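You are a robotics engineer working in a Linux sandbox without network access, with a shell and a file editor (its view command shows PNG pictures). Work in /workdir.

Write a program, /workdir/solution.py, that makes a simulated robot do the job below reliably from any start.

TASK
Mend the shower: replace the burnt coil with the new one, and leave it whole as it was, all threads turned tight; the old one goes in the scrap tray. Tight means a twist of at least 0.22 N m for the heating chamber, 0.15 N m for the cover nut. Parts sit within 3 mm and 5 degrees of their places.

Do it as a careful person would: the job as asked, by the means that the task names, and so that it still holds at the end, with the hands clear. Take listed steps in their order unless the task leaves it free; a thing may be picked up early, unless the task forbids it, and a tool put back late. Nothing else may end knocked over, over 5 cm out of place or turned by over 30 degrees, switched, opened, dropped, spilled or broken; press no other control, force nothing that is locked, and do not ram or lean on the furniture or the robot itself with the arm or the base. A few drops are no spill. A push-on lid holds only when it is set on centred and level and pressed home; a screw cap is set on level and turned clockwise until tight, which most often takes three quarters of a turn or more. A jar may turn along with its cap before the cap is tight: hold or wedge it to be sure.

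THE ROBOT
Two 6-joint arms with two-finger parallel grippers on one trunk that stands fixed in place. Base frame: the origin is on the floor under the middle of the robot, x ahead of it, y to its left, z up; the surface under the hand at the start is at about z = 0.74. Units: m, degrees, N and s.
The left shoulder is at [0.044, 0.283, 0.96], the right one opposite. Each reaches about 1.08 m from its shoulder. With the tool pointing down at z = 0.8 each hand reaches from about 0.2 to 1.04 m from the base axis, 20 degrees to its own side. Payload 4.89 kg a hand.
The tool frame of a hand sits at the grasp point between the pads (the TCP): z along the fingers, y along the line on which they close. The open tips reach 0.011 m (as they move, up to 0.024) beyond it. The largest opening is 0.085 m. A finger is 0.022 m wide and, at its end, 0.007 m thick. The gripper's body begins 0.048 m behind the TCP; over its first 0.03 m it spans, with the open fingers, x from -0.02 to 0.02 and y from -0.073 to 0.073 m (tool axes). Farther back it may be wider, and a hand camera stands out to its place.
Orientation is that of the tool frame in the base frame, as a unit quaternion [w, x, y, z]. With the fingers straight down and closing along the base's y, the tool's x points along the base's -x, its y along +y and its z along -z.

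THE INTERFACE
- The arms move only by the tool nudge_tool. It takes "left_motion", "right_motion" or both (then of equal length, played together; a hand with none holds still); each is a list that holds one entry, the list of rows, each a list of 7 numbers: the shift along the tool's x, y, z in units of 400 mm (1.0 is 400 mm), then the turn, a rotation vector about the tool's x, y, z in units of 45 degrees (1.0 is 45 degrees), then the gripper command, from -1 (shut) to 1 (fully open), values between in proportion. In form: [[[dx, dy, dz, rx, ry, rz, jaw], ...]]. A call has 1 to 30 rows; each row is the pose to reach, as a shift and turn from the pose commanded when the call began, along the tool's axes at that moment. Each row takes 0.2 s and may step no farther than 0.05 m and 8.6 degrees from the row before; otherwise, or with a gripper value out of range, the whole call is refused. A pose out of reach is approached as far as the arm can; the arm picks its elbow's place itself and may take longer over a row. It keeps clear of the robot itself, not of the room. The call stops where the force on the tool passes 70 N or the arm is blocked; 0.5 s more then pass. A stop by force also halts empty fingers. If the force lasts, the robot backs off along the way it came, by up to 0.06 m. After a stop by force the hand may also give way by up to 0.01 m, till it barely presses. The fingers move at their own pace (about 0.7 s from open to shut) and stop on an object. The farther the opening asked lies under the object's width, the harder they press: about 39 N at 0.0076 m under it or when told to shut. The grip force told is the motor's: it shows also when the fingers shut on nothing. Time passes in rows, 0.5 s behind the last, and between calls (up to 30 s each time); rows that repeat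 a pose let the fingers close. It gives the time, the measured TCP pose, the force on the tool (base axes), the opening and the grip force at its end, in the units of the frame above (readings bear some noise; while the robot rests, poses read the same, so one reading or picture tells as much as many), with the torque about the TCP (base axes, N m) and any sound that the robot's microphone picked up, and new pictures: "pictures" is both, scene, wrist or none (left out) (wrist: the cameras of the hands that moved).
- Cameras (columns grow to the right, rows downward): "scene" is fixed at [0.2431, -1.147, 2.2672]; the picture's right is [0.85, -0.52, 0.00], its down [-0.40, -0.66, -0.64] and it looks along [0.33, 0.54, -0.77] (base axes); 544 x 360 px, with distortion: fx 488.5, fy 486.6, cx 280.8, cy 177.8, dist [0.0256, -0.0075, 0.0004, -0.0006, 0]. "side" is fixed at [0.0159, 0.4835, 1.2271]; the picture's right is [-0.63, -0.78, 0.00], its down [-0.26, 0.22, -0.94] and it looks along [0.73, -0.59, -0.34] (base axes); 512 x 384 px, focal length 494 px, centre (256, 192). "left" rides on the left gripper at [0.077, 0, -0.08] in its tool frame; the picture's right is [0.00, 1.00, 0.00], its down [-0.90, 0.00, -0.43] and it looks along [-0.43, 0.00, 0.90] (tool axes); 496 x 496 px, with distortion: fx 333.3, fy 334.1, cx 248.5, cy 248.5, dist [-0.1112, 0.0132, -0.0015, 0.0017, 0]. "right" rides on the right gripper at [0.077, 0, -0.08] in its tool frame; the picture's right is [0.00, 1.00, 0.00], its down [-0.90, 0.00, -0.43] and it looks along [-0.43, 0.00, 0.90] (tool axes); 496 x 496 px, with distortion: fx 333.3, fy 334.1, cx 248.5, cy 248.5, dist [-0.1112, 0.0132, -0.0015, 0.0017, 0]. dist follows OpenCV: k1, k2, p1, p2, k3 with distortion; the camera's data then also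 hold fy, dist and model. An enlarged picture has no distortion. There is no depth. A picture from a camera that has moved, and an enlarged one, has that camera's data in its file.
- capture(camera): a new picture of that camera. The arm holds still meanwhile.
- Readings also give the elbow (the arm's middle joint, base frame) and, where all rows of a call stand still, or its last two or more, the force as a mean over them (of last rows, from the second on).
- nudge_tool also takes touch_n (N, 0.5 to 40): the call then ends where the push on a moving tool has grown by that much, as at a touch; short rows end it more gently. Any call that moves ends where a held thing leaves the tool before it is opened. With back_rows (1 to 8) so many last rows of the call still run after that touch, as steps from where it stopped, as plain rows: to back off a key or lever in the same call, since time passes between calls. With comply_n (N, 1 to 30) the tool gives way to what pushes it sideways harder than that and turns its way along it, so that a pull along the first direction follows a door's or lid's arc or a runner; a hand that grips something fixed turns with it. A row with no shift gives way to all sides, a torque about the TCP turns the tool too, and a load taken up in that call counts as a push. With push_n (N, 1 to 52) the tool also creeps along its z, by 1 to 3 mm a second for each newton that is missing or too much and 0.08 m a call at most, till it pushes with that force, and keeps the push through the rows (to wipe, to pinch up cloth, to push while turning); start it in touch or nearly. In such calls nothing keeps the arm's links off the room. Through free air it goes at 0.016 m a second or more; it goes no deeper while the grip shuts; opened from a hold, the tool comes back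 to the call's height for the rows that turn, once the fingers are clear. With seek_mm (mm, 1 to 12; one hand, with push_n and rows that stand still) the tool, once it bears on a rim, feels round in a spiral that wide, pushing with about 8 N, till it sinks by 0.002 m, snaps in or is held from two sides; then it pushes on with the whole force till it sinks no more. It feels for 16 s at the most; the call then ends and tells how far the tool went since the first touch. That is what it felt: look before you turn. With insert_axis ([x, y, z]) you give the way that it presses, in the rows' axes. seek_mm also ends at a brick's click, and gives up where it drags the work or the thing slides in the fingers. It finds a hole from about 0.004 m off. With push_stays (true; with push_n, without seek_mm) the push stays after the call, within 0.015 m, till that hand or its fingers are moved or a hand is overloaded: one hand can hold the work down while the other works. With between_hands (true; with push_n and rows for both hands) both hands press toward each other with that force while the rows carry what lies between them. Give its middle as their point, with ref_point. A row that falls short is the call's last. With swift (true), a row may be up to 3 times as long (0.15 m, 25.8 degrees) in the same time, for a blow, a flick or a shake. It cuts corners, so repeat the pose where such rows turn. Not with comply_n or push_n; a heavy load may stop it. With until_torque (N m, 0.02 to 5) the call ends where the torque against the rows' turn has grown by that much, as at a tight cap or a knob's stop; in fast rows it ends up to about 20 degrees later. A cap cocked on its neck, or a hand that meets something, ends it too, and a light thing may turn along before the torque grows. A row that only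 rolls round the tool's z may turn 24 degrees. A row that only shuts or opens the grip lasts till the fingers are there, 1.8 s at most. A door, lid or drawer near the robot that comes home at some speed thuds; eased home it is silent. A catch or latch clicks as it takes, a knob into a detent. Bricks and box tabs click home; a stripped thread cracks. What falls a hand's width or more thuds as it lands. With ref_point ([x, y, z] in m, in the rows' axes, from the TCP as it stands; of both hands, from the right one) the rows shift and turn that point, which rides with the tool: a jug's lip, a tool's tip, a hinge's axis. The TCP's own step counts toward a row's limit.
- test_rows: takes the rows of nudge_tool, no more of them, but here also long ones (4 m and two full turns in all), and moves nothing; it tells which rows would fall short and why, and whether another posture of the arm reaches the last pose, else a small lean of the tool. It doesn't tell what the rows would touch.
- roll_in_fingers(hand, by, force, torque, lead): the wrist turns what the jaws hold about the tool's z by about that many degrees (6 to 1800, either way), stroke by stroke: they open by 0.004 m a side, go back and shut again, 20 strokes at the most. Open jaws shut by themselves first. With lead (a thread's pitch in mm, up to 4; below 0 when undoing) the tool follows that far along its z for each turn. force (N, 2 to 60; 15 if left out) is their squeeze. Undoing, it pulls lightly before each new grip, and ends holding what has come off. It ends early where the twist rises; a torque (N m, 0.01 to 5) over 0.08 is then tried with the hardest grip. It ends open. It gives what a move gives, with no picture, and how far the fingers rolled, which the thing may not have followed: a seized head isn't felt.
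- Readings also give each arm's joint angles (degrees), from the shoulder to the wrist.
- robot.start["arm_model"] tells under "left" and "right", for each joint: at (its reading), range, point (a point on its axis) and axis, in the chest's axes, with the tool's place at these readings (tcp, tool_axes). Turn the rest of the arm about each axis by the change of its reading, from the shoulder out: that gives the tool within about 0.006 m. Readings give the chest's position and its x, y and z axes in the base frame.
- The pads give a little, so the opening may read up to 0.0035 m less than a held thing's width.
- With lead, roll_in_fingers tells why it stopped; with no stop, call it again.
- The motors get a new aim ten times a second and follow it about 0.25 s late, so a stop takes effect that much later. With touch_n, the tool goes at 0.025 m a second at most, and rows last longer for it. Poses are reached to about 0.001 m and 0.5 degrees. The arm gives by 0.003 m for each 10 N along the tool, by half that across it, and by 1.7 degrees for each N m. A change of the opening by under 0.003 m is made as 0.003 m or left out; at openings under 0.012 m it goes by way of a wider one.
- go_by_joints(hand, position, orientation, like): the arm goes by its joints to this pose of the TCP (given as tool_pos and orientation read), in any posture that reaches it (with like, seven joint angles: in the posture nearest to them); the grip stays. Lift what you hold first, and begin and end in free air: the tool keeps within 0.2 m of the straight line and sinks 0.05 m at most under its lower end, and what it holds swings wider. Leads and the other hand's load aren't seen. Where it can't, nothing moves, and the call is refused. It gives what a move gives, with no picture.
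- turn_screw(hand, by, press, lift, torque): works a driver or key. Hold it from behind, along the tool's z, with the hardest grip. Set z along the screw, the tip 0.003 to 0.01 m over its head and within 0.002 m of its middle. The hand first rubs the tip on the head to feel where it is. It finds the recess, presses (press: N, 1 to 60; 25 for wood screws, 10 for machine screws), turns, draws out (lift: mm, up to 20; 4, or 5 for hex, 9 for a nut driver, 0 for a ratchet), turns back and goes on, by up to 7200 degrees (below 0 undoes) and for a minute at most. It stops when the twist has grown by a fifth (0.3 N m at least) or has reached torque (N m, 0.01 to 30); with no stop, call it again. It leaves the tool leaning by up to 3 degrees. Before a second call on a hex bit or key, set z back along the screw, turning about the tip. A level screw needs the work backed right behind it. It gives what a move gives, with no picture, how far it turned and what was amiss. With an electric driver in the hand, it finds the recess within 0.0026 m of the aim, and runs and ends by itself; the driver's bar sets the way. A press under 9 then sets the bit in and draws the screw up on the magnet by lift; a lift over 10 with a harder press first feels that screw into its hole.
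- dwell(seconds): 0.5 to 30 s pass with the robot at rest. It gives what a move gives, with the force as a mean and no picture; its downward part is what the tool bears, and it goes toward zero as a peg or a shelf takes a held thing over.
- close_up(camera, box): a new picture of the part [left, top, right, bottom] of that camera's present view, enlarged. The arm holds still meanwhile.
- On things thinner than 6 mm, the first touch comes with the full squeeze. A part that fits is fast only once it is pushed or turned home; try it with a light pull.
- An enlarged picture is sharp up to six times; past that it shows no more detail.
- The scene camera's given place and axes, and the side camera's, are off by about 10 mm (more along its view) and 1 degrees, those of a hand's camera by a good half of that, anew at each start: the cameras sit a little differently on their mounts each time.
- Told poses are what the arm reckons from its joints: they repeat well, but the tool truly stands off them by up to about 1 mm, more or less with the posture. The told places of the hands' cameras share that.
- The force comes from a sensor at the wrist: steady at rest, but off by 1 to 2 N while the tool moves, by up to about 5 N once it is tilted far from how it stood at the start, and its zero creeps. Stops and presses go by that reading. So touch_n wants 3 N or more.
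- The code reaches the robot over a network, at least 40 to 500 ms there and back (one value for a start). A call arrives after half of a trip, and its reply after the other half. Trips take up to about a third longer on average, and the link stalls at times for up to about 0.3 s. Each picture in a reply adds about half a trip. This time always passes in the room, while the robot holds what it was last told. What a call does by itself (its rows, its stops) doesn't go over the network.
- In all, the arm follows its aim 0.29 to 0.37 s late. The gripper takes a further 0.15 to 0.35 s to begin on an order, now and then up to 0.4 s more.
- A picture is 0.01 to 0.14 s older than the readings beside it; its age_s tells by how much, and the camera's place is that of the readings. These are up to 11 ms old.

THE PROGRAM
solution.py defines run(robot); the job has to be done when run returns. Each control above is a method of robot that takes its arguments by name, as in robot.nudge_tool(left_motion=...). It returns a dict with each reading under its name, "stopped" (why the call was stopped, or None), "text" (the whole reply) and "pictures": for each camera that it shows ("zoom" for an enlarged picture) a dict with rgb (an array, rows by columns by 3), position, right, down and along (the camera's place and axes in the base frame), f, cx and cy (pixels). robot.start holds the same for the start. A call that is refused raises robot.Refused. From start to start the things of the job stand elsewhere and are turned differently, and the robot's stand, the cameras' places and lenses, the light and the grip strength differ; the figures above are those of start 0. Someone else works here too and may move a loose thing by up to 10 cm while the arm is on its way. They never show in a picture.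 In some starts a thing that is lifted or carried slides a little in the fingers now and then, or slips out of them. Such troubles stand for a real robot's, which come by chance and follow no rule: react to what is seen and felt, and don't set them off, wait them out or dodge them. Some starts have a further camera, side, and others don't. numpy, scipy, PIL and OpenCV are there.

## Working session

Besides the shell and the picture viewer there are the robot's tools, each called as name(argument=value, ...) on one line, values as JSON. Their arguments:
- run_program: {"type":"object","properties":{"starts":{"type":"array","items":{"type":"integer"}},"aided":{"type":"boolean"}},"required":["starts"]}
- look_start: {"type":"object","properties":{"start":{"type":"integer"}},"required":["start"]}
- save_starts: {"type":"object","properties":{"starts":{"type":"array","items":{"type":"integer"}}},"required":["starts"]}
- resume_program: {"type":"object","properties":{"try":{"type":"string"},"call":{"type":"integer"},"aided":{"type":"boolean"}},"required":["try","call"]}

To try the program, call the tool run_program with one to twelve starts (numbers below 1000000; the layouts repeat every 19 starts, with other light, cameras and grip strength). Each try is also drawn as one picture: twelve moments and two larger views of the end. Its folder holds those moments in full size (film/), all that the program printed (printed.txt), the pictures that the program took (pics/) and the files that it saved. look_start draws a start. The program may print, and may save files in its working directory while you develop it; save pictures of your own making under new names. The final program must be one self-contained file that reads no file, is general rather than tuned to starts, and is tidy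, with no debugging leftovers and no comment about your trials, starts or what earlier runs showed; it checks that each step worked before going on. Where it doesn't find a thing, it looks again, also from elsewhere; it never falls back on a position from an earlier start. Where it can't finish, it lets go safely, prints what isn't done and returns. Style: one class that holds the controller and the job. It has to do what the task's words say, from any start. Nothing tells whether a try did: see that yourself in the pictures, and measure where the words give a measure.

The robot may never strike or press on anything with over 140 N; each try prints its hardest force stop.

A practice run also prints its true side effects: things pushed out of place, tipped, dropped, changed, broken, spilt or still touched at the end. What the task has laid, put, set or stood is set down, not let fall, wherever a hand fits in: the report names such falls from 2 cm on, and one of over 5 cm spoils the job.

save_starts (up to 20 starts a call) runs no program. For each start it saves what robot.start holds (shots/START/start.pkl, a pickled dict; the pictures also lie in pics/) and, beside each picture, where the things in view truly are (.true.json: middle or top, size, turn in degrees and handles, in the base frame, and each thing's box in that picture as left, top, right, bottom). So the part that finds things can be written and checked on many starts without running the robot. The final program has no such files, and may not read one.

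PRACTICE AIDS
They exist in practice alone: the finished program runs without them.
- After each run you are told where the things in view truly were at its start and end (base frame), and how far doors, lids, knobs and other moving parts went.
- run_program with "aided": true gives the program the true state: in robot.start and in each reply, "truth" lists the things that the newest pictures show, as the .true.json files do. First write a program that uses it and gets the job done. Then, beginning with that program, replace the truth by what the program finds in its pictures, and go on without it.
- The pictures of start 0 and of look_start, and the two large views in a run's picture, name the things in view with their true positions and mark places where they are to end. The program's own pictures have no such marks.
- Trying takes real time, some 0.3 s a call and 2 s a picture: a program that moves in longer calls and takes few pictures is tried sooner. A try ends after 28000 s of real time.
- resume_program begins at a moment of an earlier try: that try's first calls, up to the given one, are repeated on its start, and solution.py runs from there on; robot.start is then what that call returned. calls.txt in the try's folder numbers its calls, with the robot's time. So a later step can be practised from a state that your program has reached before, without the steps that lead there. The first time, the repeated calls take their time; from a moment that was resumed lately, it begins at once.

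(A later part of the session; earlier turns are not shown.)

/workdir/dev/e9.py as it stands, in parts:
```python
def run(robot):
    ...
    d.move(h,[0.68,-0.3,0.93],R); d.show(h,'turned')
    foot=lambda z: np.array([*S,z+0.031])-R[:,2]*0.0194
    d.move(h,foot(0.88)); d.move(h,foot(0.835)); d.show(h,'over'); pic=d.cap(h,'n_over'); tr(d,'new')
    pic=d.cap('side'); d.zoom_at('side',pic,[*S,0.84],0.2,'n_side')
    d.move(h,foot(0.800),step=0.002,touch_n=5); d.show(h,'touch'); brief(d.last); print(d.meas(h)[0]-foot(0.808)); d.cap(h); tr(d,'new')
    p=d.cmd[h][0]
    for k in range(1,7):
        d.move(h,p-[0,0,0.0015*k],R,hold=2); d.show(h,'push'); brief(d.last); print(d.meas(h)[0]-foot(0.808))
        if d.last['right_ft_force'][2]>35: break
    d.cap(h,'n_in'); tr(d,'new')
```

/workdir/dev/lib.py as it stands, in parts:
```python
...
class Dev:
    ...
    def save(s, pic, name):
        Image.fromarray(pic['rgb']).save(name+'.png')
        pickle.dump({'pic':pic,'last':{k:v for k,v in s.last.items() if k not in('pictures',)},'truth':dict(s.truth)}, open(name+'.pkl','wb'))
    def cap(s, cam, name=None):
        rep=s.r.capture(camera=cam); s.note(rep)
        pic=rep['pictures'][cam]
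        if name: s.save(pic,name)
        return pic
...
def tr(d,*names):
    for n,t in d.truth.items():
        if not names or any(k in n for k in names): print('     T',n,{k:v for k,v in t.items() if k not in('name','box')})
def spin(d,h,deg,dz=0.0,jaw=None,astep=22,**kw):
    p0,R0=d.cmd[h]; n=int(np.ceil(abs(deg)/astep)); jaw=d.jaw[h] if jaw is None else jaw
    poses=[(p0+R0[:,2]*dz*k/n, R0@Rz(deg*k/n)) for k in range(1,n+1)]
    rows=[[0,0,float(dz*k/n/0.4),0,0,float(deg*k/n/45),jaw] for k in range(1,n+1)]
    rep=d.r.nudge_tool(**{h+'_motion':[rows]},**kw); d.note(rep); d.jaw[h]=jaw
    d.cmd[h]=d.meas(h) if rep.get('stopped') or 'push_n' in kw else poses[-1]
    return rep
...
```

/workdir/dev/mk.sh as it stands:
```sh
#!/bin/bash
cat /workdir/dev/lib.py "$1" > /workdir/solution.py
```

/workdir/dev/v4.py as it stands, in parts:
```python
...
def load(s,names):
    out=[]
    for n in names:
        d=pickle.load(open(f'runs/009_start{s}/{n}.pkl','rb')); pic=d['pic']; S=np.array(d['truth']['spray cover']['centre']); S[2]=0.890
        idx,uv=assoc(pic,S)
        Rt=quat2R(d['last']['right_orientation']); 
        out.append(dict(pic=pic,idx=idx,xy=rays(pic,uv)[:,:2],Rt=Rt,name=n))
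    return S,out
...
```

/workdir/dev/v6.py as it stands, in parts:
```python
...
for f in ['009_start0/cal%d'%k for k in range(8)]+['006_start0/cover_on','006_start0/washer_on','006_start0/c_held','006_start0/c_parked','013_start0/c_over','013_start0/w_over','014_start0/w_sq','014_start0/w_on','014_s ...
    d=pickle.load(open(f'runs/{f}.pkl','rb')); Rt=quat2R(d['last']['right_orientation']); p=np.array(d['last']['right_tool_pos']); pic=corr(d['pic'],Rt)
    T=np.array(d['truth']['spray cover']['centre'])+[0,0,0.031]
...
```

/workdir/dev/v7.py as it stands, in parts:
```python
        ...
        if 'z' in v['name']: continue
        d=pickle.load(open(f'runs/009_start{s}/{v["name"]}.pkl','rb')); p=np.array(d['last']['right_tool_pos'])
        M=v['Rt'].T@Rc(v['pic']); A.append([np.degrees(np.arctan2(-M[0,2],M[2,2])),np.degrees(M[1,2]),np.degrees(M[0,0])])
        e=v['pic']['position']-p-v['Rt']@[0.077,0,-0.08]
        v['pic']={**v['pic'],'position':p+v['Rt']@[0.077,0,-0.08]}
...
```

```bash
cd /workdir; python3 - <<'EOF'
import pickle
st=pickle.load(open('shots/0/start.pkl','rb')); print([ (j['range']) for j in st['arm_model']['right']['joints']] if 'joints' in st['arm_model']['right'] else st['arm_model']['right'])
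EOF
cat > dev/v8.py <<'EOF'
from v1 import *
def chroma(rgb,s=1.0):
    l=np.log(cv2.GaussianBlur(rgb.astype(np.float32),(0,0),s)+5); return np.stack([l[...,0]-l[...,1],l[...,2]-l[...,1]],-1)
out=[]
for s in [0,1,2,3,4,5,6,7,10,13,14,15]:
    P=[pickle.load(open(f'runs/009_start{s}/{n}.pkl','rb'))['pic'] for n in ['ov0','ov1','ov2','coilz','cal1']]
    t=np.median(np.concatenate([chroma(p['rgb'])[60:300].reshape(-1,2) for p in P[:3]]),0)
    c=chroma(P[4]['rgb']); w=np.median(c[215:245,200:290].reshape(-1,2),0)
    d=np.linalg.norm(chroma(P[1]['rgb'])-t,axis=2)[70:200]
    print(s,t.round(2),w.round(2),np.linalg.norm(t-w).round(2),np.percentile(d,[50,80,88]).round(2))
    out.append(np.vstack([cv2.resize(np.clip(np.linalg.norm(chroma(p['rgb'])-t,axis=2)*600,0,255).astype(np.uint8),(260,260)) for p in (P[0],P[3])]))
cv2.imwrite('dev/v.png',np.vstack([np.hstack(out[:6]),np.hstack(out[6:])]))
EOF
python3 dev/v8.py
```

```text
{'at': [2.01, -7.35, 0.0, 91.66, 84.18, 90.0, 1.93], 'range': [[-170.0, 170.0], [-95.0, 112.0], [0.0, 0.0], [2.0, 164.0], [-66.0, 273.0], [-170.0, 170.0], [-175.0, 175.0]], 'point': [[0.06, -0.42, 0.0], [0.0552, -0.2821, 0.0], [0.0552, -0.2821, 0.0], [0.0054, -0.4149, 0.4215], [0.3953, -0.4013, 0.4604], [0.3908, -0.2743, 0.4604], [0.4905, -0.2708, 0.3601]], 'axis': [[0.0, 0.0, 1.0], [-0.035, 0.9994, 0.0], [0.0, 0.0, 0.0], [-0.035, 0.9994, 0.0], [0.035, -0.9994, 0.0], [-0.9994, -0.035, 0.0023], [-0.0023, 0.0, -1.0]], 'slides': [False, False, False, False, False, False, False], 'tcp': [0.4902, -0.2708, 0.2181], 'tool_axes': [[-1.0, -0.0013, 0.0023], [-0.0013, 1.0, 0.0], [-0.0023, 0.0, -1.0]]}
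0 [-0.23 -0.16] [-0.01 -0.  ] 0.28 [0.02 0.04 0.05]
1 [-0.22 -0.24] [ 0.01 -0.07] 0.29 [0.02 0.03 0.03]
2 [-0.23 -0.18] [ 0.   -0.02] 0.28 [0.02 0.03 0.03]
3 [-0.23 -0.13] [0.01 0.03] 0.28 [0.02 0.03 0.03]
4 [-0.24 -0.14] [-0.01  0.02] 0.28 [0.02 0.03 0.04]
5 [-0.18 -0.19] [ 0.03 -0.01] 0.28 [0.02 0.04 0.04]
6 [-0.11 -0.29] [ 0.09 -0.1 ] 0.28 [0.02 0.04 0.06]
7 [-0.24 -0.16] [-0.01  0.  ] 0.28 [0.02 0.03 0.04]
10 [-0.18 -0.17] [ 0.04 -0.01] 0.27 [0.02 0.04 0.04]
13 [-0.2 -0.2] [ 0. -0.] 0.28 [0.02 0.04 0.05]
14 [-0.28 -0.14] [-0.04  0.02] 0.29 [0.02 0.04 0.04]
15 [-0.21 -0.19] [ 0.01 -0.03] 0.28 [0.02 0.03 0.04]
```

View /workdir/dev/v.png

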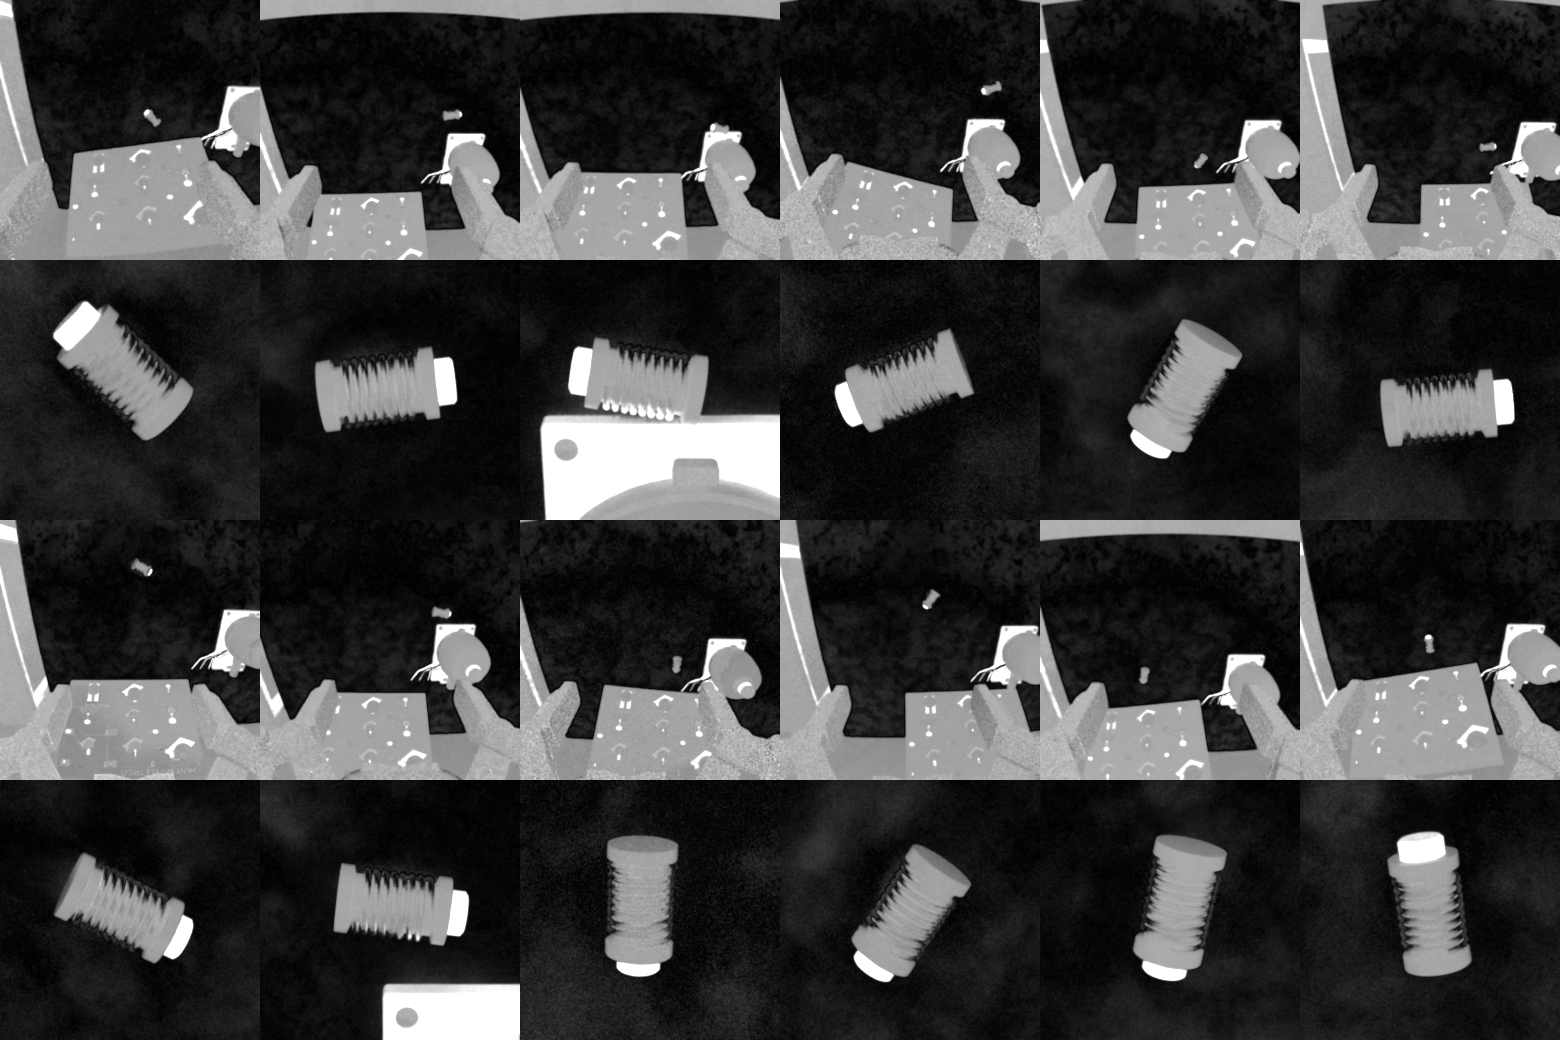

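```bash
cd /workdir; tail -5 runs/014_start0/calls.txt; cat > dev/e14.py <<'EOF'
def run(robot):
    d=Dev(robot); h='right'; d.jaw[h]=-1
    for k in range(22):
        rep=spin(d,h,5,astep=5); l=d.last; print(l['right_joint angles'][-1],l['right_ft_torque'][2],[x for x in l['text'].split('\n') if 'heard' in x] or '',end=' | ')
        if l['right_ft_torque'][2]>1.6: break
    d.cap(h); tr(d,'nut','chamber')
EOF
dev/mk.sh dev/e14.py
```

```text
391 642.5 s nudge_tool
392 643.5 s nudge_tool
393 644.9 s nudge_tool
394 645.1 s capture
395 646.4 s nudge_tool
```

resume_program(try="012_start0", call=250, aided=true)

```text
start 0: the program ran to its end; ended at 423 s after 23 calls; force stops 0; side effects: shower chamber is still touched; picture: runs/015_start0/film.png
truly, at the start (base frame, m): spray cover middle [0.76, -0.1, 0.859], turned -90.0 degrees; rubber washer middle [0.76, -0.1, 0.907], turned -90.0 degrees; new coil middle [0.783, -0.381, 0.753], turned -135.0 degrees; cover nut middle [0.76, -0.1, 0.921], turned -90.0 degrees; shower scrap top [0.72, 0.23, 0.744], turned -90.0 degrees
truly, at the end (base frame, m): scale sieve middle [0.76, -0.1, 0.879], turned 24.0 degrees; spray cover middle [0.561, -0.2, 0.784], turned -90.0 degrees; rubber washer middle [0.601, -0.03, 0.744], turned -90.0 degrees; new coil middle [0.76, -0.1, 0.834], turned -169.0 degrees; heating chamber middle [0.76, -0.1, 0.869], turned 24.0 degrees; cover nut middle [0.601, 0.051, 0.75], turned -15.0 degrees; burnt coil middle [0.703, 0.21, 0.769], turned -90.0 degrees; shower scrap top [0.72, 0.23, 0.744], turned -90.0 degrees; scrap tray middle [0.72, 0.23, 0.751], turned -90.0 degrees; leaflet middle [0.982, -0.412, 0.873], turned -82.0 degrees
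-30.0 0.65  | -24.4 0.34  | -20.5 0.84  | -15.5 1.04  | -10.0 0.74  | -4.8 0.56  | 0.3 0.52  | 4.0 1.07  | 9.6 0.82  | 14.9 0.66  | 20.6 0.34  | 24.8 0.89  | 29.4 1.04  | 34.9 0.76  | 40.3 0.57  | 45.3 0.37  | 49.3 1.12  | 54.5 0.84  | 59.9 0.67  | 65.6 0.34  | 69.5 0.87  | 74.2 1.05  |      T heating chamber {'centre': [0.76, -0.1, 0.869], 'size': [0.053, 0.053, 0.108], 'yaw': 24.0, 'tilt': 0, 'foot_top_z': [0.815, 0.923]}
     T cover nut {'centre': [0.601, 0.051, 0.75], 'size': [0.032, 0.032, 0.02], 'yaw': -15.0, 'tilt': 0, 'foot_top_z': [0.74, 0.76]}
```

resume_program(try="014_start0", call=392, aided=true)

```text
start 0: the program ran to its end; ended at 666 s after 23 calls; force stops 0; side effects: shower knob is still touched; picture: runs/016_start0/film.png
truly, at the start (base frame, m): spray cover middle [0.76, -0.1, 0.859], turned -90.0 degrees; rubber washer middle [0.76, -0.1, 0.907], turned -90.0 degrees; new coil middle [0.783, -0.381, 0.753], turned -135.0 degrees; cover nut middle [0.76, -0.1, 0.921], turned -90.0 degrees; shower scrap top [0.72, 0.23, 0.744], turned -90.0 degrees
truly, at the end (base frame, m): spray cover middle [0.76, -0.1, 0.859], turned -90.0 degrees; rubber washer middle [0.76, -0.1, 0.907], turned -90.0 degrees; heating chamber middle [0.76, -0.1, 0.869], turned 24.0 degrees; cover nut middle [0.76, -0.1, 0.921], turned -41.0 degrees; burnt coil middle [0.703, 0.21, 0.769], turned -90.0 degrees; shower scrap top [0.72, 0.23, 0.744], turned -90.0 degrees; scrap tray middle [0.72, 0.23, 0.751], turned -90.0 degrees; leaflet middle [0.982, -0.412, 0.873], turned -82.0 degrees
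-57.0 0.48  | -52.1 0.59  | -47.4 0.64  | -42.3 0.59  | -37.0 0.45  | -31.8 0.35  | -26.5 0.24  | -22.0 0.41  | -17.4 0.64  | -12.1 0.53  | -6.9 0.45  | -1.7 0.35  | 3.4 0.34  | 8.3 0.39  | 12.7 0.55  | 17.7 0.5  | 22.7 0.48  | 27.8 0.4  | 33.4 0.32  | 38.3 0.27  | 42.8 0.56  | 47.6 0.6  |      T heating chamber {'centre': [0.76, -0.1, 0.869], 'size': [0.053, 0.053, 0.108], 'yaw': 24.0, 'tilt': 0, 'foot_top_z': [0.815, 0.923]}
     T cover nut {'centre': [0.76, -0.1, 0.921], 'size': [0.032, 0.032, 0.02], 'yaw': -41.0, 'tilt': 0, 'foot_top_z': [0.911, 0.931]}
```

```bash
cd /workdir; cat > dev/main.py <<'EOF'
"""Mend an electric shower: swap its burnt coil for the new one and close it again.

The right arm does the work and sees with its hand camera.  Lengths are in metres and
angles in degrees.  A hand pose is (position, yaw, lean): the fingers close level, point
straight down at lean 0, and point along the yaw direction as the lean grows.
"""
from types import SimpleNamespace

import cv2
import numpy as np
from scipy import ndimage
from scipy.optimize import least_squares
from scipy.spatial import cKDTree
from scipy.spatial.transform import Rotation

UP = np.array([0.0, 0.0, 1.0])

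# The robot.
ARM_AXIS = np.array([0.06, -0.42, 0.0])
SHOULDER_HEIGHT = 0.96
ARM_LENGTH = 0.817
WRIST_RANGE = 166
FULL_OPENING = 0.085
CAMERA_PLACE = np.array([0.077, 0.0, -0.08])
CAMERA_AXES = Rotation.from_euler("zy", [90, -25.5], degrees=True).as_matrix()
LEFT_REST = np.array([0.35, 0.55, 1.15])

# The map of the table, and the places from which the hand camera surveys it.
NOMINAL_TABLE = 0.74
CELL = 0.004
GRID = np.stack(np.meshgrid(np.arange(0.2, 1.4, CELL), np.arange(-1.0, 0.8, CELL), [0.0],
                            indexing="ij"), -1)[:, :, 0]
LOOKOUTS = [(0.66, -0.45, 1.17), (0.66, -0.2, 1.17), (0.6, 0.08, 1.17)]
FURTHER_LOOKOUTS = [(0.5, -0.1, 1.17), (0.5, -0.6, 1.17), (0.72, -0.6, 1.15), (0.5, 0.25, 1.12)]

# Colours as (log red/green, log blue/green), measured from white.
TABLE_TINT = np.array([-0.22, -0.17])
WOOD, BRASS, RED, BLUE, GREY = (0.38, -0.5), (0.3, -1.2), (1.0, 0.0), (-0.75, 0.45), (0.0, 0.03)

# The shower: heights are above the table.
BODY_RADIUS, BODY_HEIGHT = 0.069, 0.083
STUD_TOP = 0.183
FACE_HEIGHT = 0.150
HOLE_RINGS = np.array([0.027, 0.034, 0.041, 0.047])
SPRAY_HOLES = np.concatenate([
    radius * np.exp(2j * np.pi * (np.arange(count) + ring % 2 / 2) / count)
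    for ring, (radius, count) in enumerate(zip(HOLE_RINGS, (20, 26, 32, 38)))])
TRAY_FLOOR = 0.004

STROKE = 320
SLANT = 45


def level(angle):
    """The level unit vector with this heading."""
    return np.array([np.cos(np.radians(angle)), np.sin(np.radians(angle)), 0.0])


def heading(vector):
    return np.degrees(np.arctan2(vector[1], vector[0]))


def wrap(angle):
    return (angle + 180) % 360 - 180


def level_distance(a, b):
    return np.linalg.norm((a - b)[..., :2], axis=-1)


def bearing(position):
    """The heading of the arm's plane when its wrist is over this position."""
    return heading(position - ARM_AXIS) - np.degrees(
        np.arcsin(0.134 / max(level_distance(position, ARM_AXIS), 0.2)))


def tool_axes(yaw, lean=0.0):
    turn = Rotation.from_euler("yz", [-lean, yaw], degrees=True)
    return turn.as_matrix() * [-1, 1, -1]


def finger_reach(opening):
    """How far the fingertips reach beyond the TCP."""
    return np.sqrt(0.0575 ** 2 - (opening / 2 - 0.0055) ** 2) - 0.033


def rings(profile, foot, axis, count=48):
    """Points on the circles (height, radius) of a round part."""
    first = np.cross(axis, UP if abs(axis[2]) < 0.9 else level(0))
    first /= np.linalg.norm(first)
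    angles = np.arange(count)[:, None] * 2 * np.pi / count
    circle = np.cos(angles) * first + np.sin(angles) * np.cross(axis, first)
    return np.concatenate([foot + height * axis + radius * circle for height, radius in profile])


def make_part(name, profile, tint, seat, grip, width, clear, pitch=0.0, rest=0.0, tight=0.0):
    """A round part of the shower.

    profile: its outline as (height, radius) pairs; seat: height of its foot when fitted;
    grip, width: how far above the foot, and how wide, the fingertips take it;
    clear: the lift from its seat that frees it; rest: how high it sits on its thread
    before it is turned; tight: the torque that it is turned to.
    """
    return SimpleNamespace(name=name, profile=np.array(profile), tint=tint, seat=seat, grip=grip,
                           width=width, clear=clear, pitch=pitch, rest=rest, tight=tight,
                           length=profile[-1][0], radius=max(radius for _, radius in profile),
                           foot=None, axis=UP, floor=None, yaw=0.0, fitted=False)


class ShowerMender:
    """The controller of the right arm, its perception, and the job."""

    def __init__(self, robot):
        self.robot = robot
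        self.state = dict(robot.start)
        self.aim = self.measured()
        self.opening = FULL_OPENING
        self.lens = robot.start["pictures"]["right"]
        self.camera_place, self.camera_axes = CAMERA_PLACE, CAMERA_AXES
        self.white = np.zeros(2)
        self.table = NOMINAL_TABLE
        self.bare = self.fixed = None
        self.shower = self.tray = self.held = None
        self.cover_yaw = 0.0
        self.scrapped = False

        coil = [(0, 0.0085), (0.007, 0.0135), (0.051, 0.0135)]
        self.nut = make_part("cover nut", [(0, 0.016), (0.02, 0.016)], GREY,
                             0.171, 0.004, 0.0315, 0.012, 0.00125, 0.0075, 0.3)
        self.washer = make_part("rubber washer", [(0, 0.0175), (0.008, 0.0175)], RED,
                                0.163, 0.0018, 0.035, 0.02)
        self.cover = make_part("spray cover", [(0, 0.064), (0.04, 0.063), (0.074, 0.052),
                                               (0.087, 0.02)], GREY, 0.076, 0.076, 0.04, 0.107)
        self.chamber = make_part("heating chamber", [(0, 0.0265), (0.058, 0.0265), (0.07, 0.022),
                                                     (0.108, 0.004)], BLUE,
                                 0.075, 0.046, 0.0525, 0.044, 0.0025, 0.005, 0.45)
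        self.burnt = make_part("burnt coil", coil, GREY, 0.068, 0.031, 0.0267, 0.015)
        self.coil = make_part("new coil", coil, BRASS, 0.068, 0.031, 0.0267, 0.015)
        self.casing = [self.nut, self.washer, self.cover, self.chamber]
        self.parts = self.casing + [self.burnt, self.coil]
        for part in self.casing + [self.burnt]:
            part.fitted = True

    # ---------------------------------------------------------------- the job

    def run(self):
        try:
            self.rest_left_arm()
            self.survey()
            self.persist(self.find, self.coil)
            for part in self.casing:
                self.persist(self.take_off, part)
            self.persist(self.scrap_burnt_coil)
            self.persist(self.fit_coil)
            for part in reversed(self.casing):
                self.persist(self.put_on, part)
            print("The shower is mended.")
        except (RuntimeError, self.robot.Refused) as trouble:
            print(f"Stopped: {trouble}. Not done: {', '.join(self.left_to_do())}.")
        self.withdraw()

    def left_to_do(self):
        steps = [] if self.scrapped else ["put the burnt coil in the tray"]
        steps += [f"fit the {part.name}" for part in [self.coil] + self.casing[::-1]
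                  if not part.fitted]
        return steps

    def persist(self, step, *arguments):
        """Do a step; after trouble, empty the hand and begin the step again."""
        for tries_left in range(4, -1, -1):
            try:
                return step(*arguments)
            except RuntimeError as trouble:
                if not tries_left:
                    raise
                print(f"Trying again: {trouble}.")
                self.empty_hand()

    def empty_hand(self):
        if self.held and not self.held.part.fitted:
            self.park()
        else:
            self.release()

    def withdraw(self):
        try:
            self.empty_hand()
            self.travel(np.array([0.5, -0.4, 1.15]), 0)
        except (RuntimeError, self.robot.Refused) as trouble:
            print(f"The hand could not withdraw: {trouble}.")

    def take_off(self, part):
        """Take a part of the casing off the shower and stand it on the table."""
        if part.fitted:
            self.seize(part, self.choose_grasp(part, self.upright_grasps(part)))
            if part.pitch:
                self.unscrew(part)
            self.lift_off(part)
            self.park()
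        self.find(part)

    def scrap_burnt_coil(self):
        part = self.burnt
        self.find_tray()
        lean = self.lean_for_tray()
        yaw = bearing(self.shower)
        self.seize(part, self.coil_grasp(part, yaw, lean))
        self.move(self.aim[0] + 0.02 * UP, step=0.002)
        self.lift_off(part)
        for _ in range(3):
            place = self.tray_place()
            yaw = bearing(place)
            self.travel(self.carrying(place + 0.06 * UP, yaw, lean), yaw, lean)
            if not self.see_tray(self.look()):
                raise RuntimeError("the tray is out of sight")
            if level_distance(place, self.tray_place()) < 0.012:
                break
        self.set_down(place, yaw, lean)
        self.scrapped = True

    def fit_coil(self):
        """Take the lying coil at a slant, so that a turn of the wrist stands it up."""
        part = self.coil
        for _ in range(4):
            self.find(part)
            grasp = self.coil_grasp(part, heading(part.axis), -SLANT)
            if self.room(grasp, part) >= 0.012:
                break
            self.seize(part, self.choose_grasp(part, self.lying_grasps(part)))
            self.lay_for_slant(part)
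        else:
            raise RuntimeError("the new coil does not lie so that it can be stood up")
        self.seize(part, grasp)
        self.insert(part, bearing(self.shower), SLANT)
        self.press_home(part)
        self.leave_fitted(part)

    def put_on(self, part):
        """Put a part of the casing back on the shower, and turn it tight if it has a thread."""
        self.find(part)
        grasp = self.choose_grasp(part, self.upright_grasps(part))
        self.seize(part, grasp)
        yaw = bearing(self.shower)
        if part.pitch:
            yaw += STROKE / 2
        elif part is self.cover:
            yaw += wrap(2 * (grasp[1] + self.cover_yaw - part.yaw - yaw)) / 2
        self.insert(part, yaw, 0)
        if part.pitch:
            self.screw_home(part)
        self.leave_fitted(part)

    # ---------------------------------------------------------------- work on the shower

    def seat(self, part):
        return self.shower + part.seat * UP

    def gap(self, part):
        """How far above its seat the held part is."""
        return self.held_pose()[0][2] - self.seat(part)[2]

    def way_in(self, part):
        """The places of a part's foot from just over its seat to free air.

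        The cover leaves sideways once it is off the stud, which spares the arm's reach.
        """
        seat = self.seat(part)
        if part is not self.cover:
            return [seat + (part.clear + 0.006) * UP]
        aside = -0.018 * level(heading(self.shower - ARM_AXIS))
        return [seat + 0.045 * UP, seat + 0.066 * UP + aside,
                seat + (part.clear + 0.008) * UP + aside]

    def lift_off(self, part):
        yaw, lean = self.angles()
        for foot in self.way_in(part):
            if self.move(self.carrying(foot, yaw, lean), step=0.005, touch_n=15):
                raise RuntimeError(f"the {part.name} does not come off")
        part.fitted = False

    def insert(self, part, yaw, lean):
        """Bring the held part over the shower and lower it as far as it goes without force."""
        way = self.way_in(part)[::-1]
        self.travel(self.carrying(way[0], yaw, lean), yaw, lean)
        for foot in way[1:]:
            if self.move(self.carrying(foot, yaw, lean), step=0.005, touch_n=10):
                raise RuntimeError(f"the {part.name} does not pass over the shower")
        self.settle(self.carrying(way[-1], yaw, lean), yaw, lean)
        self.check_hold()
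        for seeks_left in (2, 1, 0):
            self.lower(self.gap(part) - part.rest + 0.004)
            if self.gap(part) - part.rest < 0.0025:
                break
            if seeks_left:
                self.play([self.aim] * 3, push_n=6, seek_mm=5,
                          insert_axis=(-self.aim[1][2]).tolist())
        if abs(self.gap(part) - part.rest) > 0.0025:
            raise RuntimeError(f"the {part.name} does not go into its place")

    def press_home(self, part):
        """Press the coil into its socket until it snaps in."""
        for _ in range(14):
            self.move(self.aim[0] - 0.002 * UP, hold=2)
            if "snap" in self.state["text"]:
                return
            if self.state["right_ft_force"][2] > 54:
                break
        raise RuntimeError(f"the {part.name} does not snap in")

    def leave_fitted(self, part):
        self.release()
        part.foot, part.axis, part.fitted = self.seat(part), UP, True

    def unscrew(self, part):
        """Undo the held part stroke by stroke until a light pull lifts it."""
        for _ in range(12):
            self.spin(-STROKE, part.pitch)
            part.foot = part.foot + part.pitch * STROKE / 360 * UP
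            position, height = self.aim[0], self.measured()[0][2]
            self.move(position + 0.004 * UP, step=0.002)
            if self.measured()[0][2] - height > 0.0027:
                return
            self.move(position)
            self.regrip(part, STROKE)
        raise RuntimeError(f"the {part.name} does not unscrew")

    def screw_home(self, part):
        """Turn the held part down its thread, and then slowly on to its torque."""
        yaw, _ = self.angles()
        self.move(np.append(self.shower[:2], self.measured()[0][2] - 0.001), yaw, 0)
        for _ in range(12):
            part.foot = self.held_pose()[0]
            if self.spin(self.wrist_room(), part.pitch, step=18, until_torque=part.tight / 3):
                part.foot = self.held_pose()[0]
                if self.tighten(part):
                    break
            part.foot = self.held_pose()[0]
            self.regrip(part, self.wrist_room() - STROKE)
        else:
            raise RuntimeError(f"the {part.name} does not turn tight")
        if self.gap(part) > 0.0028:
            raise RuntimeError(f"the {part.name} is tight short of its seat")

    def tighten(self, part):
        """Turn on in small steps; true once the torque has stood at the part's twice."""
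        if self.wrist_room() < 80:
            self.regrip(part, -100)
        reached = 0
        for _ in range(16):
            self.spin(5, part.pitch)
            reached += self.state["right_ft_torque"][2] >= part.tight
            if reached == 2:
                return True
        return False

    def wrist_room(self):
        """How far the wrist may still turn clockwise."""
        return STROKE / 2 - self.state["right_joint angles"][-1]

    def regrip(self, part, angle):
        position = np.append(self.shower[:2], self.aim[0][2])
        self.release(0.012)
        self.move(position, self.angles()[0], 0)
        self.spin(angle)
        self.close_on(part)

    # ---------------------------------------------------------------- taking and setting down

    def upright_grasps(self, part):
        position = part.foot + (part.grip + finger_reach(part.width)) * UP
        if part.fitted:
            turns = [-STROKE / 2 if part.pitch else 0]
        else:
            turns = [0, 30, -30, 60, -60, 90, -90, 130, -130]
        return [(position, bearing(position) + turn, 0, part.width) for turn in turns]

    def lying_grasps(self, part):
        """Grasps across a lying part, and by its ends."""
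        middle = part.foot + part.length / 2 * part.axis
        grasps = []
        for width, turns in ((part.width, (0, 180)), (part.length, (90, -90))):
            for lean in (0, 15, -15, 30, -30):
                depth = (part.radius - 0.0035 - 0.011 * abs(np.sin(np.radians(lean)))
                         ) / np.cos(np.radians(lean))
                for turn in turns:
                    yaw = heading(part.axis) + turn
                    position = middle + (depth - finger_reach(width)) * tool_axes(yaw, lean)[:, 2]
                    grasps.append((position, yaw, lean, width))
        return grasps

    def coil_grasp(self, part, yaw, lean):
        """The grasp on a coil's upper half that keeps the fingers clear of the collar."""
        depth = finger_reach(part.width) - 0.004
        position = part.foot + part.grip * part.axis - depth * tool_axes(yaw, lean)[:, 2]
        return position, yaw, lean, part.width

    def choose_grasp(self, part, grasps):
        """The first of the grasps that leave the hand the most room."""
        if part.fitted:
            return grasps[0]
        rooms = [self.room(grasp, part) for grasp in grasps]
        if not max(rooms):
            raise RuntimeError(f"there is no room to take the {part.name}")
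        return grasps[int(np.argmax(rooms))]

    def seize(self, part, grasp):
        position, yaw, lean, width = grasp
        top = rings(part.profile, part.foot, part.axis)[:, 2].max()
        drop = min(top + 0.012 - position[2] + finger_reach(width) + 0.003, 0.08)
        self.set_opening(width + 0.018)
        self.travel(position + drop * UP, yaw, lean)
        self.settle(position + drop * UP, yaw, lean)
        for _ in range(2):
            if not self.move(position, step=0.005, touch_n=6):
                break
        if self.measured()[0][2] - position[2] > 0.003:
            raise RuntimeError(f"something is in the way at the {part.name}")
        self.close_on(part, width)

    def close_on(self, part, width=None):
        """Shut the fingers on a part and note how it sits in them."""
        width = width or part.width
        self.set_opening(width - 0.007 if part is self.washer else 0)
        if abs(self.state["right_gripper_width"] - width) > 0.003:
            raise RuntimeError(f"the fingers missed the {part.name}")
        position, axes = self.measured()
        foot, axis = (part.foot - position) @ axes, part.axis @ axes
        foot[1] -= (foot + part.length / 2 * axis)[1]
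        if abs(axis[1]) < 0.5:
            foot[1] = axis[1] = 0
        self.held = SimpleNamespace(part=part, foot=foot, axis=axis / np.linalg.norm(axis),
                                    width=width)

    def held_pose(self):
        position, axes = self.measured()
        return position + axes @ self.held.foot, axes @ self.held.axis

    def carrying(self, foot, yaw, lean):
        """The TCP position that puts the held part's foot at a place."""
        return foot - tool_axes(yaw, lean) @ self.held.foot

    def release(self, play=0.016):
        if self.held:
            part, width = self.held.part, self.held.width
            part.foot, part.axis = self.held_pose()
            self.held = None
            self.set_opening(width + play)

    def lower(self, depth):
        """Go down until the held part rests on something, by this depth at the most."""
        end = self.aim[0] - depth * UP
        for _ in range(4):
            height = self.measured()[0][2]
            if not self.move(end, step=0.003, touch_n=4):
                return False
            if height - self.measured()[0][2] < 0.001 or self.measured()[0][2] - end[2] < 0.006:
                break
        return True

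    def set_down(self, foot, yaw, lean):
        self.travel(self.carrying(foot + 0.015 * UP, yaw, lean), yaw, lean)
        if not self.lower(0.021):
            raise RuntimeError(f"nothing bears the {self.held.part.name}")
        self.release()

    def park(self):
        """Set the held part down on a free piece of the table, the way up that it is."""
        part, lean = self.held.part, self.angles()[1]
        height = 0 if abs(self.held_pose()[1][2]) > 0.7 else part.radius
        for place in self.free_places(part):
            yaw, foot = bearing(place), place + height * UP
            if self.room((self.carrying(foot, yaw, lean), yaw, lean, self.held.width), part) >= 0.03:
                self.set_down(foot, yaw, lean)
                if abs(part.foot[2] - foot[2]) < 0.0015:
                    part.floor = part.foot[2] - height
                return
        raise RuntimeError(f"there is no room for the {part.name}")

    def lay_for_slant(self, part):
        """Lay the held coil down where, and so turned that, it can be taken at a slant."""
        yaw, lean = self.angles()
        axis = self.held_pose()[1]
        for place in self.free_places(part, reserve=False):
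            for turn in (0, 30, -30, 60, -60):
                lying = SimpleNamespace(**vars(part))
                lying.foot, lying.axis = place + part.radius * UP, level(bearing(place) + turn)
                if self.room(self.coil_grasp(lying, heading(lying.axis), -SLANT), part) < 0.03:
                    continue
                new_yaw = yaw + heading(lying.axis) - heading(axis)
                grasp = self.carrying(lying.foot, new_yaw, lean), new_yaw, lean, self.held.width
                if self.room(grasp, part) >= 0.03:
                    return self.set_down(lying.foot, new_yaw, lean)
        raise RuntimeError(f"there is no room to turn the {part.name}")

    def check_hold(self):
        self.look()

    # ---------------------------------------------------------------- room on the table

    def tray_place(self):
        return self.tray + TRAY_FLOOR * UP - 0.012 * level(heading(self.tray - ARM_AXIS))

    def tray_grasp(self, lean):
        standing = SimpleNamespace(**{**vars(self.burnt), "foot": self.tray_place(), "axis": UP})
        return self.coil_grasp(standing, bearing(standing.foot), lean)

    def lean_for_tray(self):
        """The least lean with which the arm reaches the tray with ease."""
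        for lean in (15, 25, 35):
            position, yaw, _, _ = self.tray_grasp(lean)
            if self.posture(position + 0.06 * UP, yaw, lean).stretch < 0.95:
                return lean
        return SLANT

    def free_places(self, part, reserve=True):
        """Places on the table for a part, the nearest to the shower first."""
        taken = self.heights(0, part) > 0
        for other in self.parts:
            if other is not part and other.foot is not None and not other.fitted:
                taken |= level_distance(GRID, other.foot) < other.radius + 0.04
        if reserve:
            standing = SimpleNamespace(**{**vars(self.coil), "foot": self.seat(self.coil), "axis": UP})
            for grasp in (self.tray_grasp(SLANT), self.coil_grasp(standing, bearing(self.shower), SLANT)):
                points = self.hand_points(*grasp)
                taken[self.cells(points[points[:, 2] < self.table + part.length + 0.03])] = True
        free = ndimage.distance_transform_edt(~taken) * CELL > part.radius + 0.055
        free &= ndimage.distance_transform_edt(self.bare) * CELL > part.radius + 0.1
        places = GRID[::5, ::5][free[::5, ::5]] + self.table * UP
        reach = level_distance(places, ARM_AXIS)
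        places = places[(reach > 0.42) & (reach < 0.82)]
        return places[np.argsort(level_distance(places, self.shower))]

    @staticmethod
    def cells(points):
        index = np.rint((points[..., :2] - GRID[0, 0, :2]) / CELL).astype(int)
        index = np.clip(index, 0, np.array(GRID.shape[:2]) - 1)
        return index[..., 0], index[..., 1]

    def heights(self, margin, without=None):
        """The height of what stands on each cell of the table, widened by a margin."""
        heights = self.fixed.copy()
        held = self.held.part if self.held else None
        for part in self.parts:
            if part.foot is None or part is without or part is held:
                continue
            for height in np.union1d(part.profile[:, 0], np.arange(0, part.length, 0.01)):
                centre = part.foot + height * part.axis
                radius = np.interp(height, *part.profile.T)
                top = centre[2] + radius * np.hypot(*part.axis[:2]) - self.table
                row, column = self.cells(centre)
                span = np.s_[max(row - 20, 0):row + 21, max(column - 20, 0):column + 21]
                under = level_distance(GRID[span], centre) < radius + CELL / 2
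                heights[span] = np.maximum(heights[span], top * under)
        size = 2 * int(round(margin / CELL)) + 1
        return cv2.dilate(heights, cv2.getStructuringElement(cv2.MORPH_ELLIPSE, (size, size)))

    def room(self, grasp, part):
        """The margin that a grasp leaves round the open hand; 0 if it is not possible."""
        position, yaw, lean, width = grasp
        posture = self.posture(position + 0.04 * UP, yaw, lean)
        if posture.stretch > 0.985 or abs(posture.wrist) > WRIST_RANGE:
            return 0
        points = self.hand_points(position, yaw, lean, width + 0.018)
        above = points[:, 2] - self.table
        if above.min() < 0.001:
            return 0
        for margin in (0.03, 0.02, 0.012, 0.008, 0.004, 0.001):
            under = self.heights(margin, part)[self.cells(points)]
            if not np.any((under > 0) & (above < under + margin / 2)):
                return margin
        return 0

    @staticmethod
    def posture(position, yaw, lean):
        """The arm at a hand pose: how stretched it is, its wrist's turn, and its low links."""
        axes = tool_axes(yaw, lean)
        outer = position - 0.242 * axes[:, 2]
        ahead, side = level(bearing(outer)), level(bearing(outer) + 90)
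        back = np.cross(side, axes[:, 2])
        back /= np.linalg.norm(back)
        inner = outer + 0.1 * back
        out, rise = (inner - ARM_AXIS) @ ahead, inner[2] - SHOULDER_HEIGHT
        stretch = np.hypot(out, rise) / ARM_LENGTH
        slope = np.arccos(min(stretch, 1)) - np.arctan2(rise, out)
        forearm = np.sin(slope) * UP - np.cos(slope) * ahead
        links = [outer, inner, inner - 0.065 * side]
        links += [inner - 0.13 * side + length * forearm for length in np.arange(0, 0.35, 0.05)]
        wrist = np.degrees(np.arctan2(np.cross(back, axes[:, 0]) @ axes[:, 2], back @ axes[:, 0]))
        return SimpleNamespace(stretch=stretch, wrist=wrist, links=np.array(links))

    def hand_points(self, position, yaw, lean, opening):
        """Points on the outside of the fingers, the gripper, its camera and the forearm."""
        opening = min(opening, FULL_OPENING)
        tip, half = finger_reach(opening), opening / 2
        points = [(x, side * y, tip - back)
                  for back, thick, wide in ((0, 0.007, 0.011), (0.012, 0.01, 0.011),
                                            (0.025, 0.016, 0.011), (0.04, 0.024, 0.015))
                  for side in (-1, 1) for y in (half, half + thick) for x in (-wide, 0, wide)]
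        points += [(x, y, z) for x in (-0.02, 0.02) for z in (-0.035, -0.06, -0.08)
                   for y in np.linspace(-half - 0.032, half + 0.032, 7)]
        points += [CAMERA_PLACE + 0.024 * np.array([x, y, z])
                   for x in (-1, 0, 1) for y in (-1, 0, 1) for z in (-1, 1)]
        body = rings([(-0.1, 0.042), (-0.14, 0.042), (-0.18, 0.05)], np.zeros(3), UP, 12)
        hand = np.vstack([points, body]) @ tool_axes(yaw, lean).T + position
        link = rings([(-0.06, 0), (-0.04, 0.05)], np.zeros(3), UP, 6)
        arm = self.posture(position, yaw, lean).links[:, None] + link
        return np.vstack([hand, arm.reshape(-1, 3)])

    # ---------------------------------------------------------------- motion

    def note(self, reply):
        self.state.update(reply)
        return reply.get("stopped")

    def measured(self, hand="right"):
        quaternion = np.roll(self.state[hand + "_orientation"], -1)
        return np.array(self.state[hand + "_tool_pos"]), Rotation.from_quat(quaternion).as_matrix()

    def angles(self):
        """The yaw and lean that the hand is told to hold; the yaw is unwound like the wrist."""
        position, axes = self.aim
        yaw = heading(axes[:, 1]) - 90
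        lean = np.degrees(np.arctan2(axes[:, 2] @ level(yaw), -axes[2, 2]))
        return self.unwound(position, yaw), lean

    @staticmethod
    def unwound(position, yaw):
        return bearing(position) + wrap(yaw - bearing(position))

    @staticmethod
    def rows(start, poses, opening):
        position, axes = start
        return [[*((goal - position) @ axes / 0.4),
                 *(Rotation.from_matrix(axes.T @ goal_axes).as_rotvec(degrees=True) / 45),
                 opening / FULL_OPENING * 2 - 1] for goal, goal_axes in poses]

    def send(self, rows, end, **options):
        """Play rows that lead to a pose, and keep track of the commanded pose."""
        start = self.aim
        stopped = self.note(self.robot.nudge_tool(right_motion=[np.array(rows).tolist()], **options))
        self.aim = self.measured() if stopped or "push_n" in options else end
        if stopped and "row's line" in stopped:
            way = end[0] - start[0]
            self.aim = start[0] + way * ((self.aim[0] - start[0]) @ way) / (way @ way), start[1]
        if self.held and self.state["right_gripper_width"] < self.held.width - 0.006:
            part, self.held = self.held.part, None
            raise RuntimeError(f"the {part.name} slipped out of the fingers")
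        return stopped

    def play(self, poses, **options):
        for first in range(0, len(poses), 30):
            batch = poses[first:first + 30]
            stopped = self.send(self.rows(self.aim, batch, self.opening), batch[-1], **options)
            if stopped:
                return stopped
        return None

    @staticmethod
    def line(start, end, step):
        """Evenly spaced (x, y, z, yaw, lean) after start, up to end."""
        change = end - start
        count = max(np.linalg.norm(change[:3]) / step, np.linalg.norm(change[3:]) / 7.5, 1)
        return np.linspace(start, end, int(np.ceil(count)) + 1)[1:]

    def move(self, position, yaw=None, lean=None, step=0.03, hold=0, **options):
        """Go in a straight line; tells why the move was stopped, if it was."""
        start = np.r_[self.aim[0], self.angles()]
        if yaw is None:
            poses = [(row[:3], self.aim[1]) for row in self.line(start, np.r_[position, start[3:]], step)]
        else:
            end = np.r_[position, self.unwound(position, yaw), lean]
            poses = [(row[:3], tool_axes(*row[3:])) for row in self.line(start, end, step)]
        return self.play(poses + poses[-1:] * hold, **options)

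    def travel(self, position, yaw, lean=0):
        """Go to a pose in free air, over whatever stands in the way."""
        start = np.r_[self.aim[0], self.angles()]
        end = np.r_[position, self.unwound(position, yaw), lean]
        path = np.vstack([start, self.line(start, end, 0.03)])
        if self.fixed is not None and np.any(np.abs(end - start)[[0, 1, 3, 4]] > (0.005, 0.005, 3, 3)):
            heights = self.heights(0.016)
            needed = np.array([row[2] + self.rise_needed(row, heights) for row in path])
            needed = ndimage.maximum_filter1d(needed - path[:, 2], 3) + path[:, 2]
            path[:, 2] = np.minimum(np.maximum.accumulate(needed),
                                    np.maximum.accumulate(needed[::-1])[::-1])
        corners = [start, *path, end]
        poses = [(row[:3], tool_axes(*row[3:])) for before, after in zip(corners, corners[1:])
                 if np.any(before != after) for row in self.line(before, after, 0.04)]
        if self.play(poses):
            raise RuntimeError("the arm met something on its way")
        if np.linalg.norm(self.measured()[0] - position) > 0.002:
            self.settle(position, yaw, lean)

    def rise_needed(self, row, heights):
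        width = self.held.width if self.held else self.state["right_gripper_width"]
        points = self.hand_points(row[:3], row[3], row[4], width)
        if self.held:
            profile = [(0, 0), *self.held.part.profile]
            load = rings(profile, self.held.foot, self.held.axis, 16)
            points = np.vstack([points, load @ tool_axes(*row[3:]).T + row[:3]])
        return max(0, np.max(heights[self.cells(points)] + self.table + 0.012 - points[:, 2]))

    def settle(self, position, yaw, lean):
        """Take up a nearby pose afresh, so that no error of earlier moves is kept."""
        axes = tool_axes(yaw, lean)
        try:
            self.note(self.robot.go_by_joints(
                hand="right", position=position.tolist(),
                orientation=np.roll(Rotation.from_matrix(axes).as_quat(), 1).tolist(),
                like=list(self.state["right_joint angles"])))
            self.aim = position, axes
        except self.robot.Refused:
            self.aim = self.measured()

    def spin(self, angle, pitch=0.0, step=22, **options):
        """Roll about the fingers' axis, clockwise from above, following a thread's pitch."""
        position, axes = self.aim
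        advance = pitch * angle / 360
        shares = np.linspace(0, 1, int(np.ceil(abs(angle) / step)) + 1)[1:]
        jaw = self.opening / FULL_OPENING * 2 - 1
        rows = [[0, 0, share * advance / 0.4, 0, 0, share * angle / 45, jaw] for share in shares]
        turn = Rotation.from_euler("z", angle, degrees=True).as_matrix()
        return self.send(rows, (position + advance * axes[:, 2], axes @ turn), **options)

    def set_opening(self, opening):
        opening = min(opening, FULL_OPENING)
        if opening != self.opening:
            self.opening = opening
            self.play([self.aim])

    def rest_left_arm(self):
        position, axes = self.measured("left")
        places = np.linspace(position, LEFT_REST, 20)[1:]
        rows = self.rows((position, axes), [(place, axes) for place in places], FULL_OPENING)
        self.note(self.robot.nudge_tool(left_motion=[np.array(rows).tolist()]))

    # ---------------------------------------------------------------- the hand camera

    def view(self, picture):
        """A picture with the pose of the hand that took it."""
        position, axes = self.measured()
        matrix = np.array([[picture["f"], 0, picture["cx"]],
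                           [0, picture.get("fy", picture["f"]), picture["cy"]], [0, 0, 1]])
        colour = np.log(cv2.GaussianBlur(picture["rgb"].astype(np.float32), (0, 0), 1) + 5)
        return SimpleNamespace(picture=picture, position=position, axes=axes, matrix=matrix,
                               distortion=np.array(picture.get("dist", np.zeros(5)), float),
                               chroma=colour[..., [0, 2]] - colour[..., 1:2],
                               opening=self.state["right_gripper_width"])

    def look(self):
        reply = self.robot.capture(camera="right")
        self.note(reply)
        return self.view(reply["pictures"]["right"])

    def look_closely(self, point, size):
        """An enlarged picture of a square of this size round a point."""
        whole = self.view(self.lens)
        side = whole.chroma.shape[0]
        half = min(size / 2 / self.pixel_size(whole, point), side / 2)
        centre = np.clip(self.project(whole, point), half, side - half)
        reply = self.robot.close_up(camera="right", box=np.r_[centre - half, centre + half].astype(int).tolist())
        self.note(reply)
        return self.view(reply["pictures"]["zoom"])

    def eye(self, view):
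        return view.position + view.axes @ self.camera_place, view.axes @ self.camera_axes

    def pixel_size(self, view, point):
        return np.linalg.norm(point - self.eye(view)[0]) / view.matrix[0, 0]

    def project(self, view, points):
        origin, axes = self.eye(view)
        local = (points - origin) @ axes
        x, y = np.clip(np.moveaxis(local[..., :2] / np.maximum(local[..., 2:], 1e-3), -1, 0), -1.3, 1.3)
        k1, k2, p1, p2, k3 = view.distortion
        square = x * x + y * y
        gain = 1 + square * (k1 + square * (k2 + square * k3))
        flat = np.stack([x * gain + 2 * p1 * x * y + p2 * (square + 2 * x * x),
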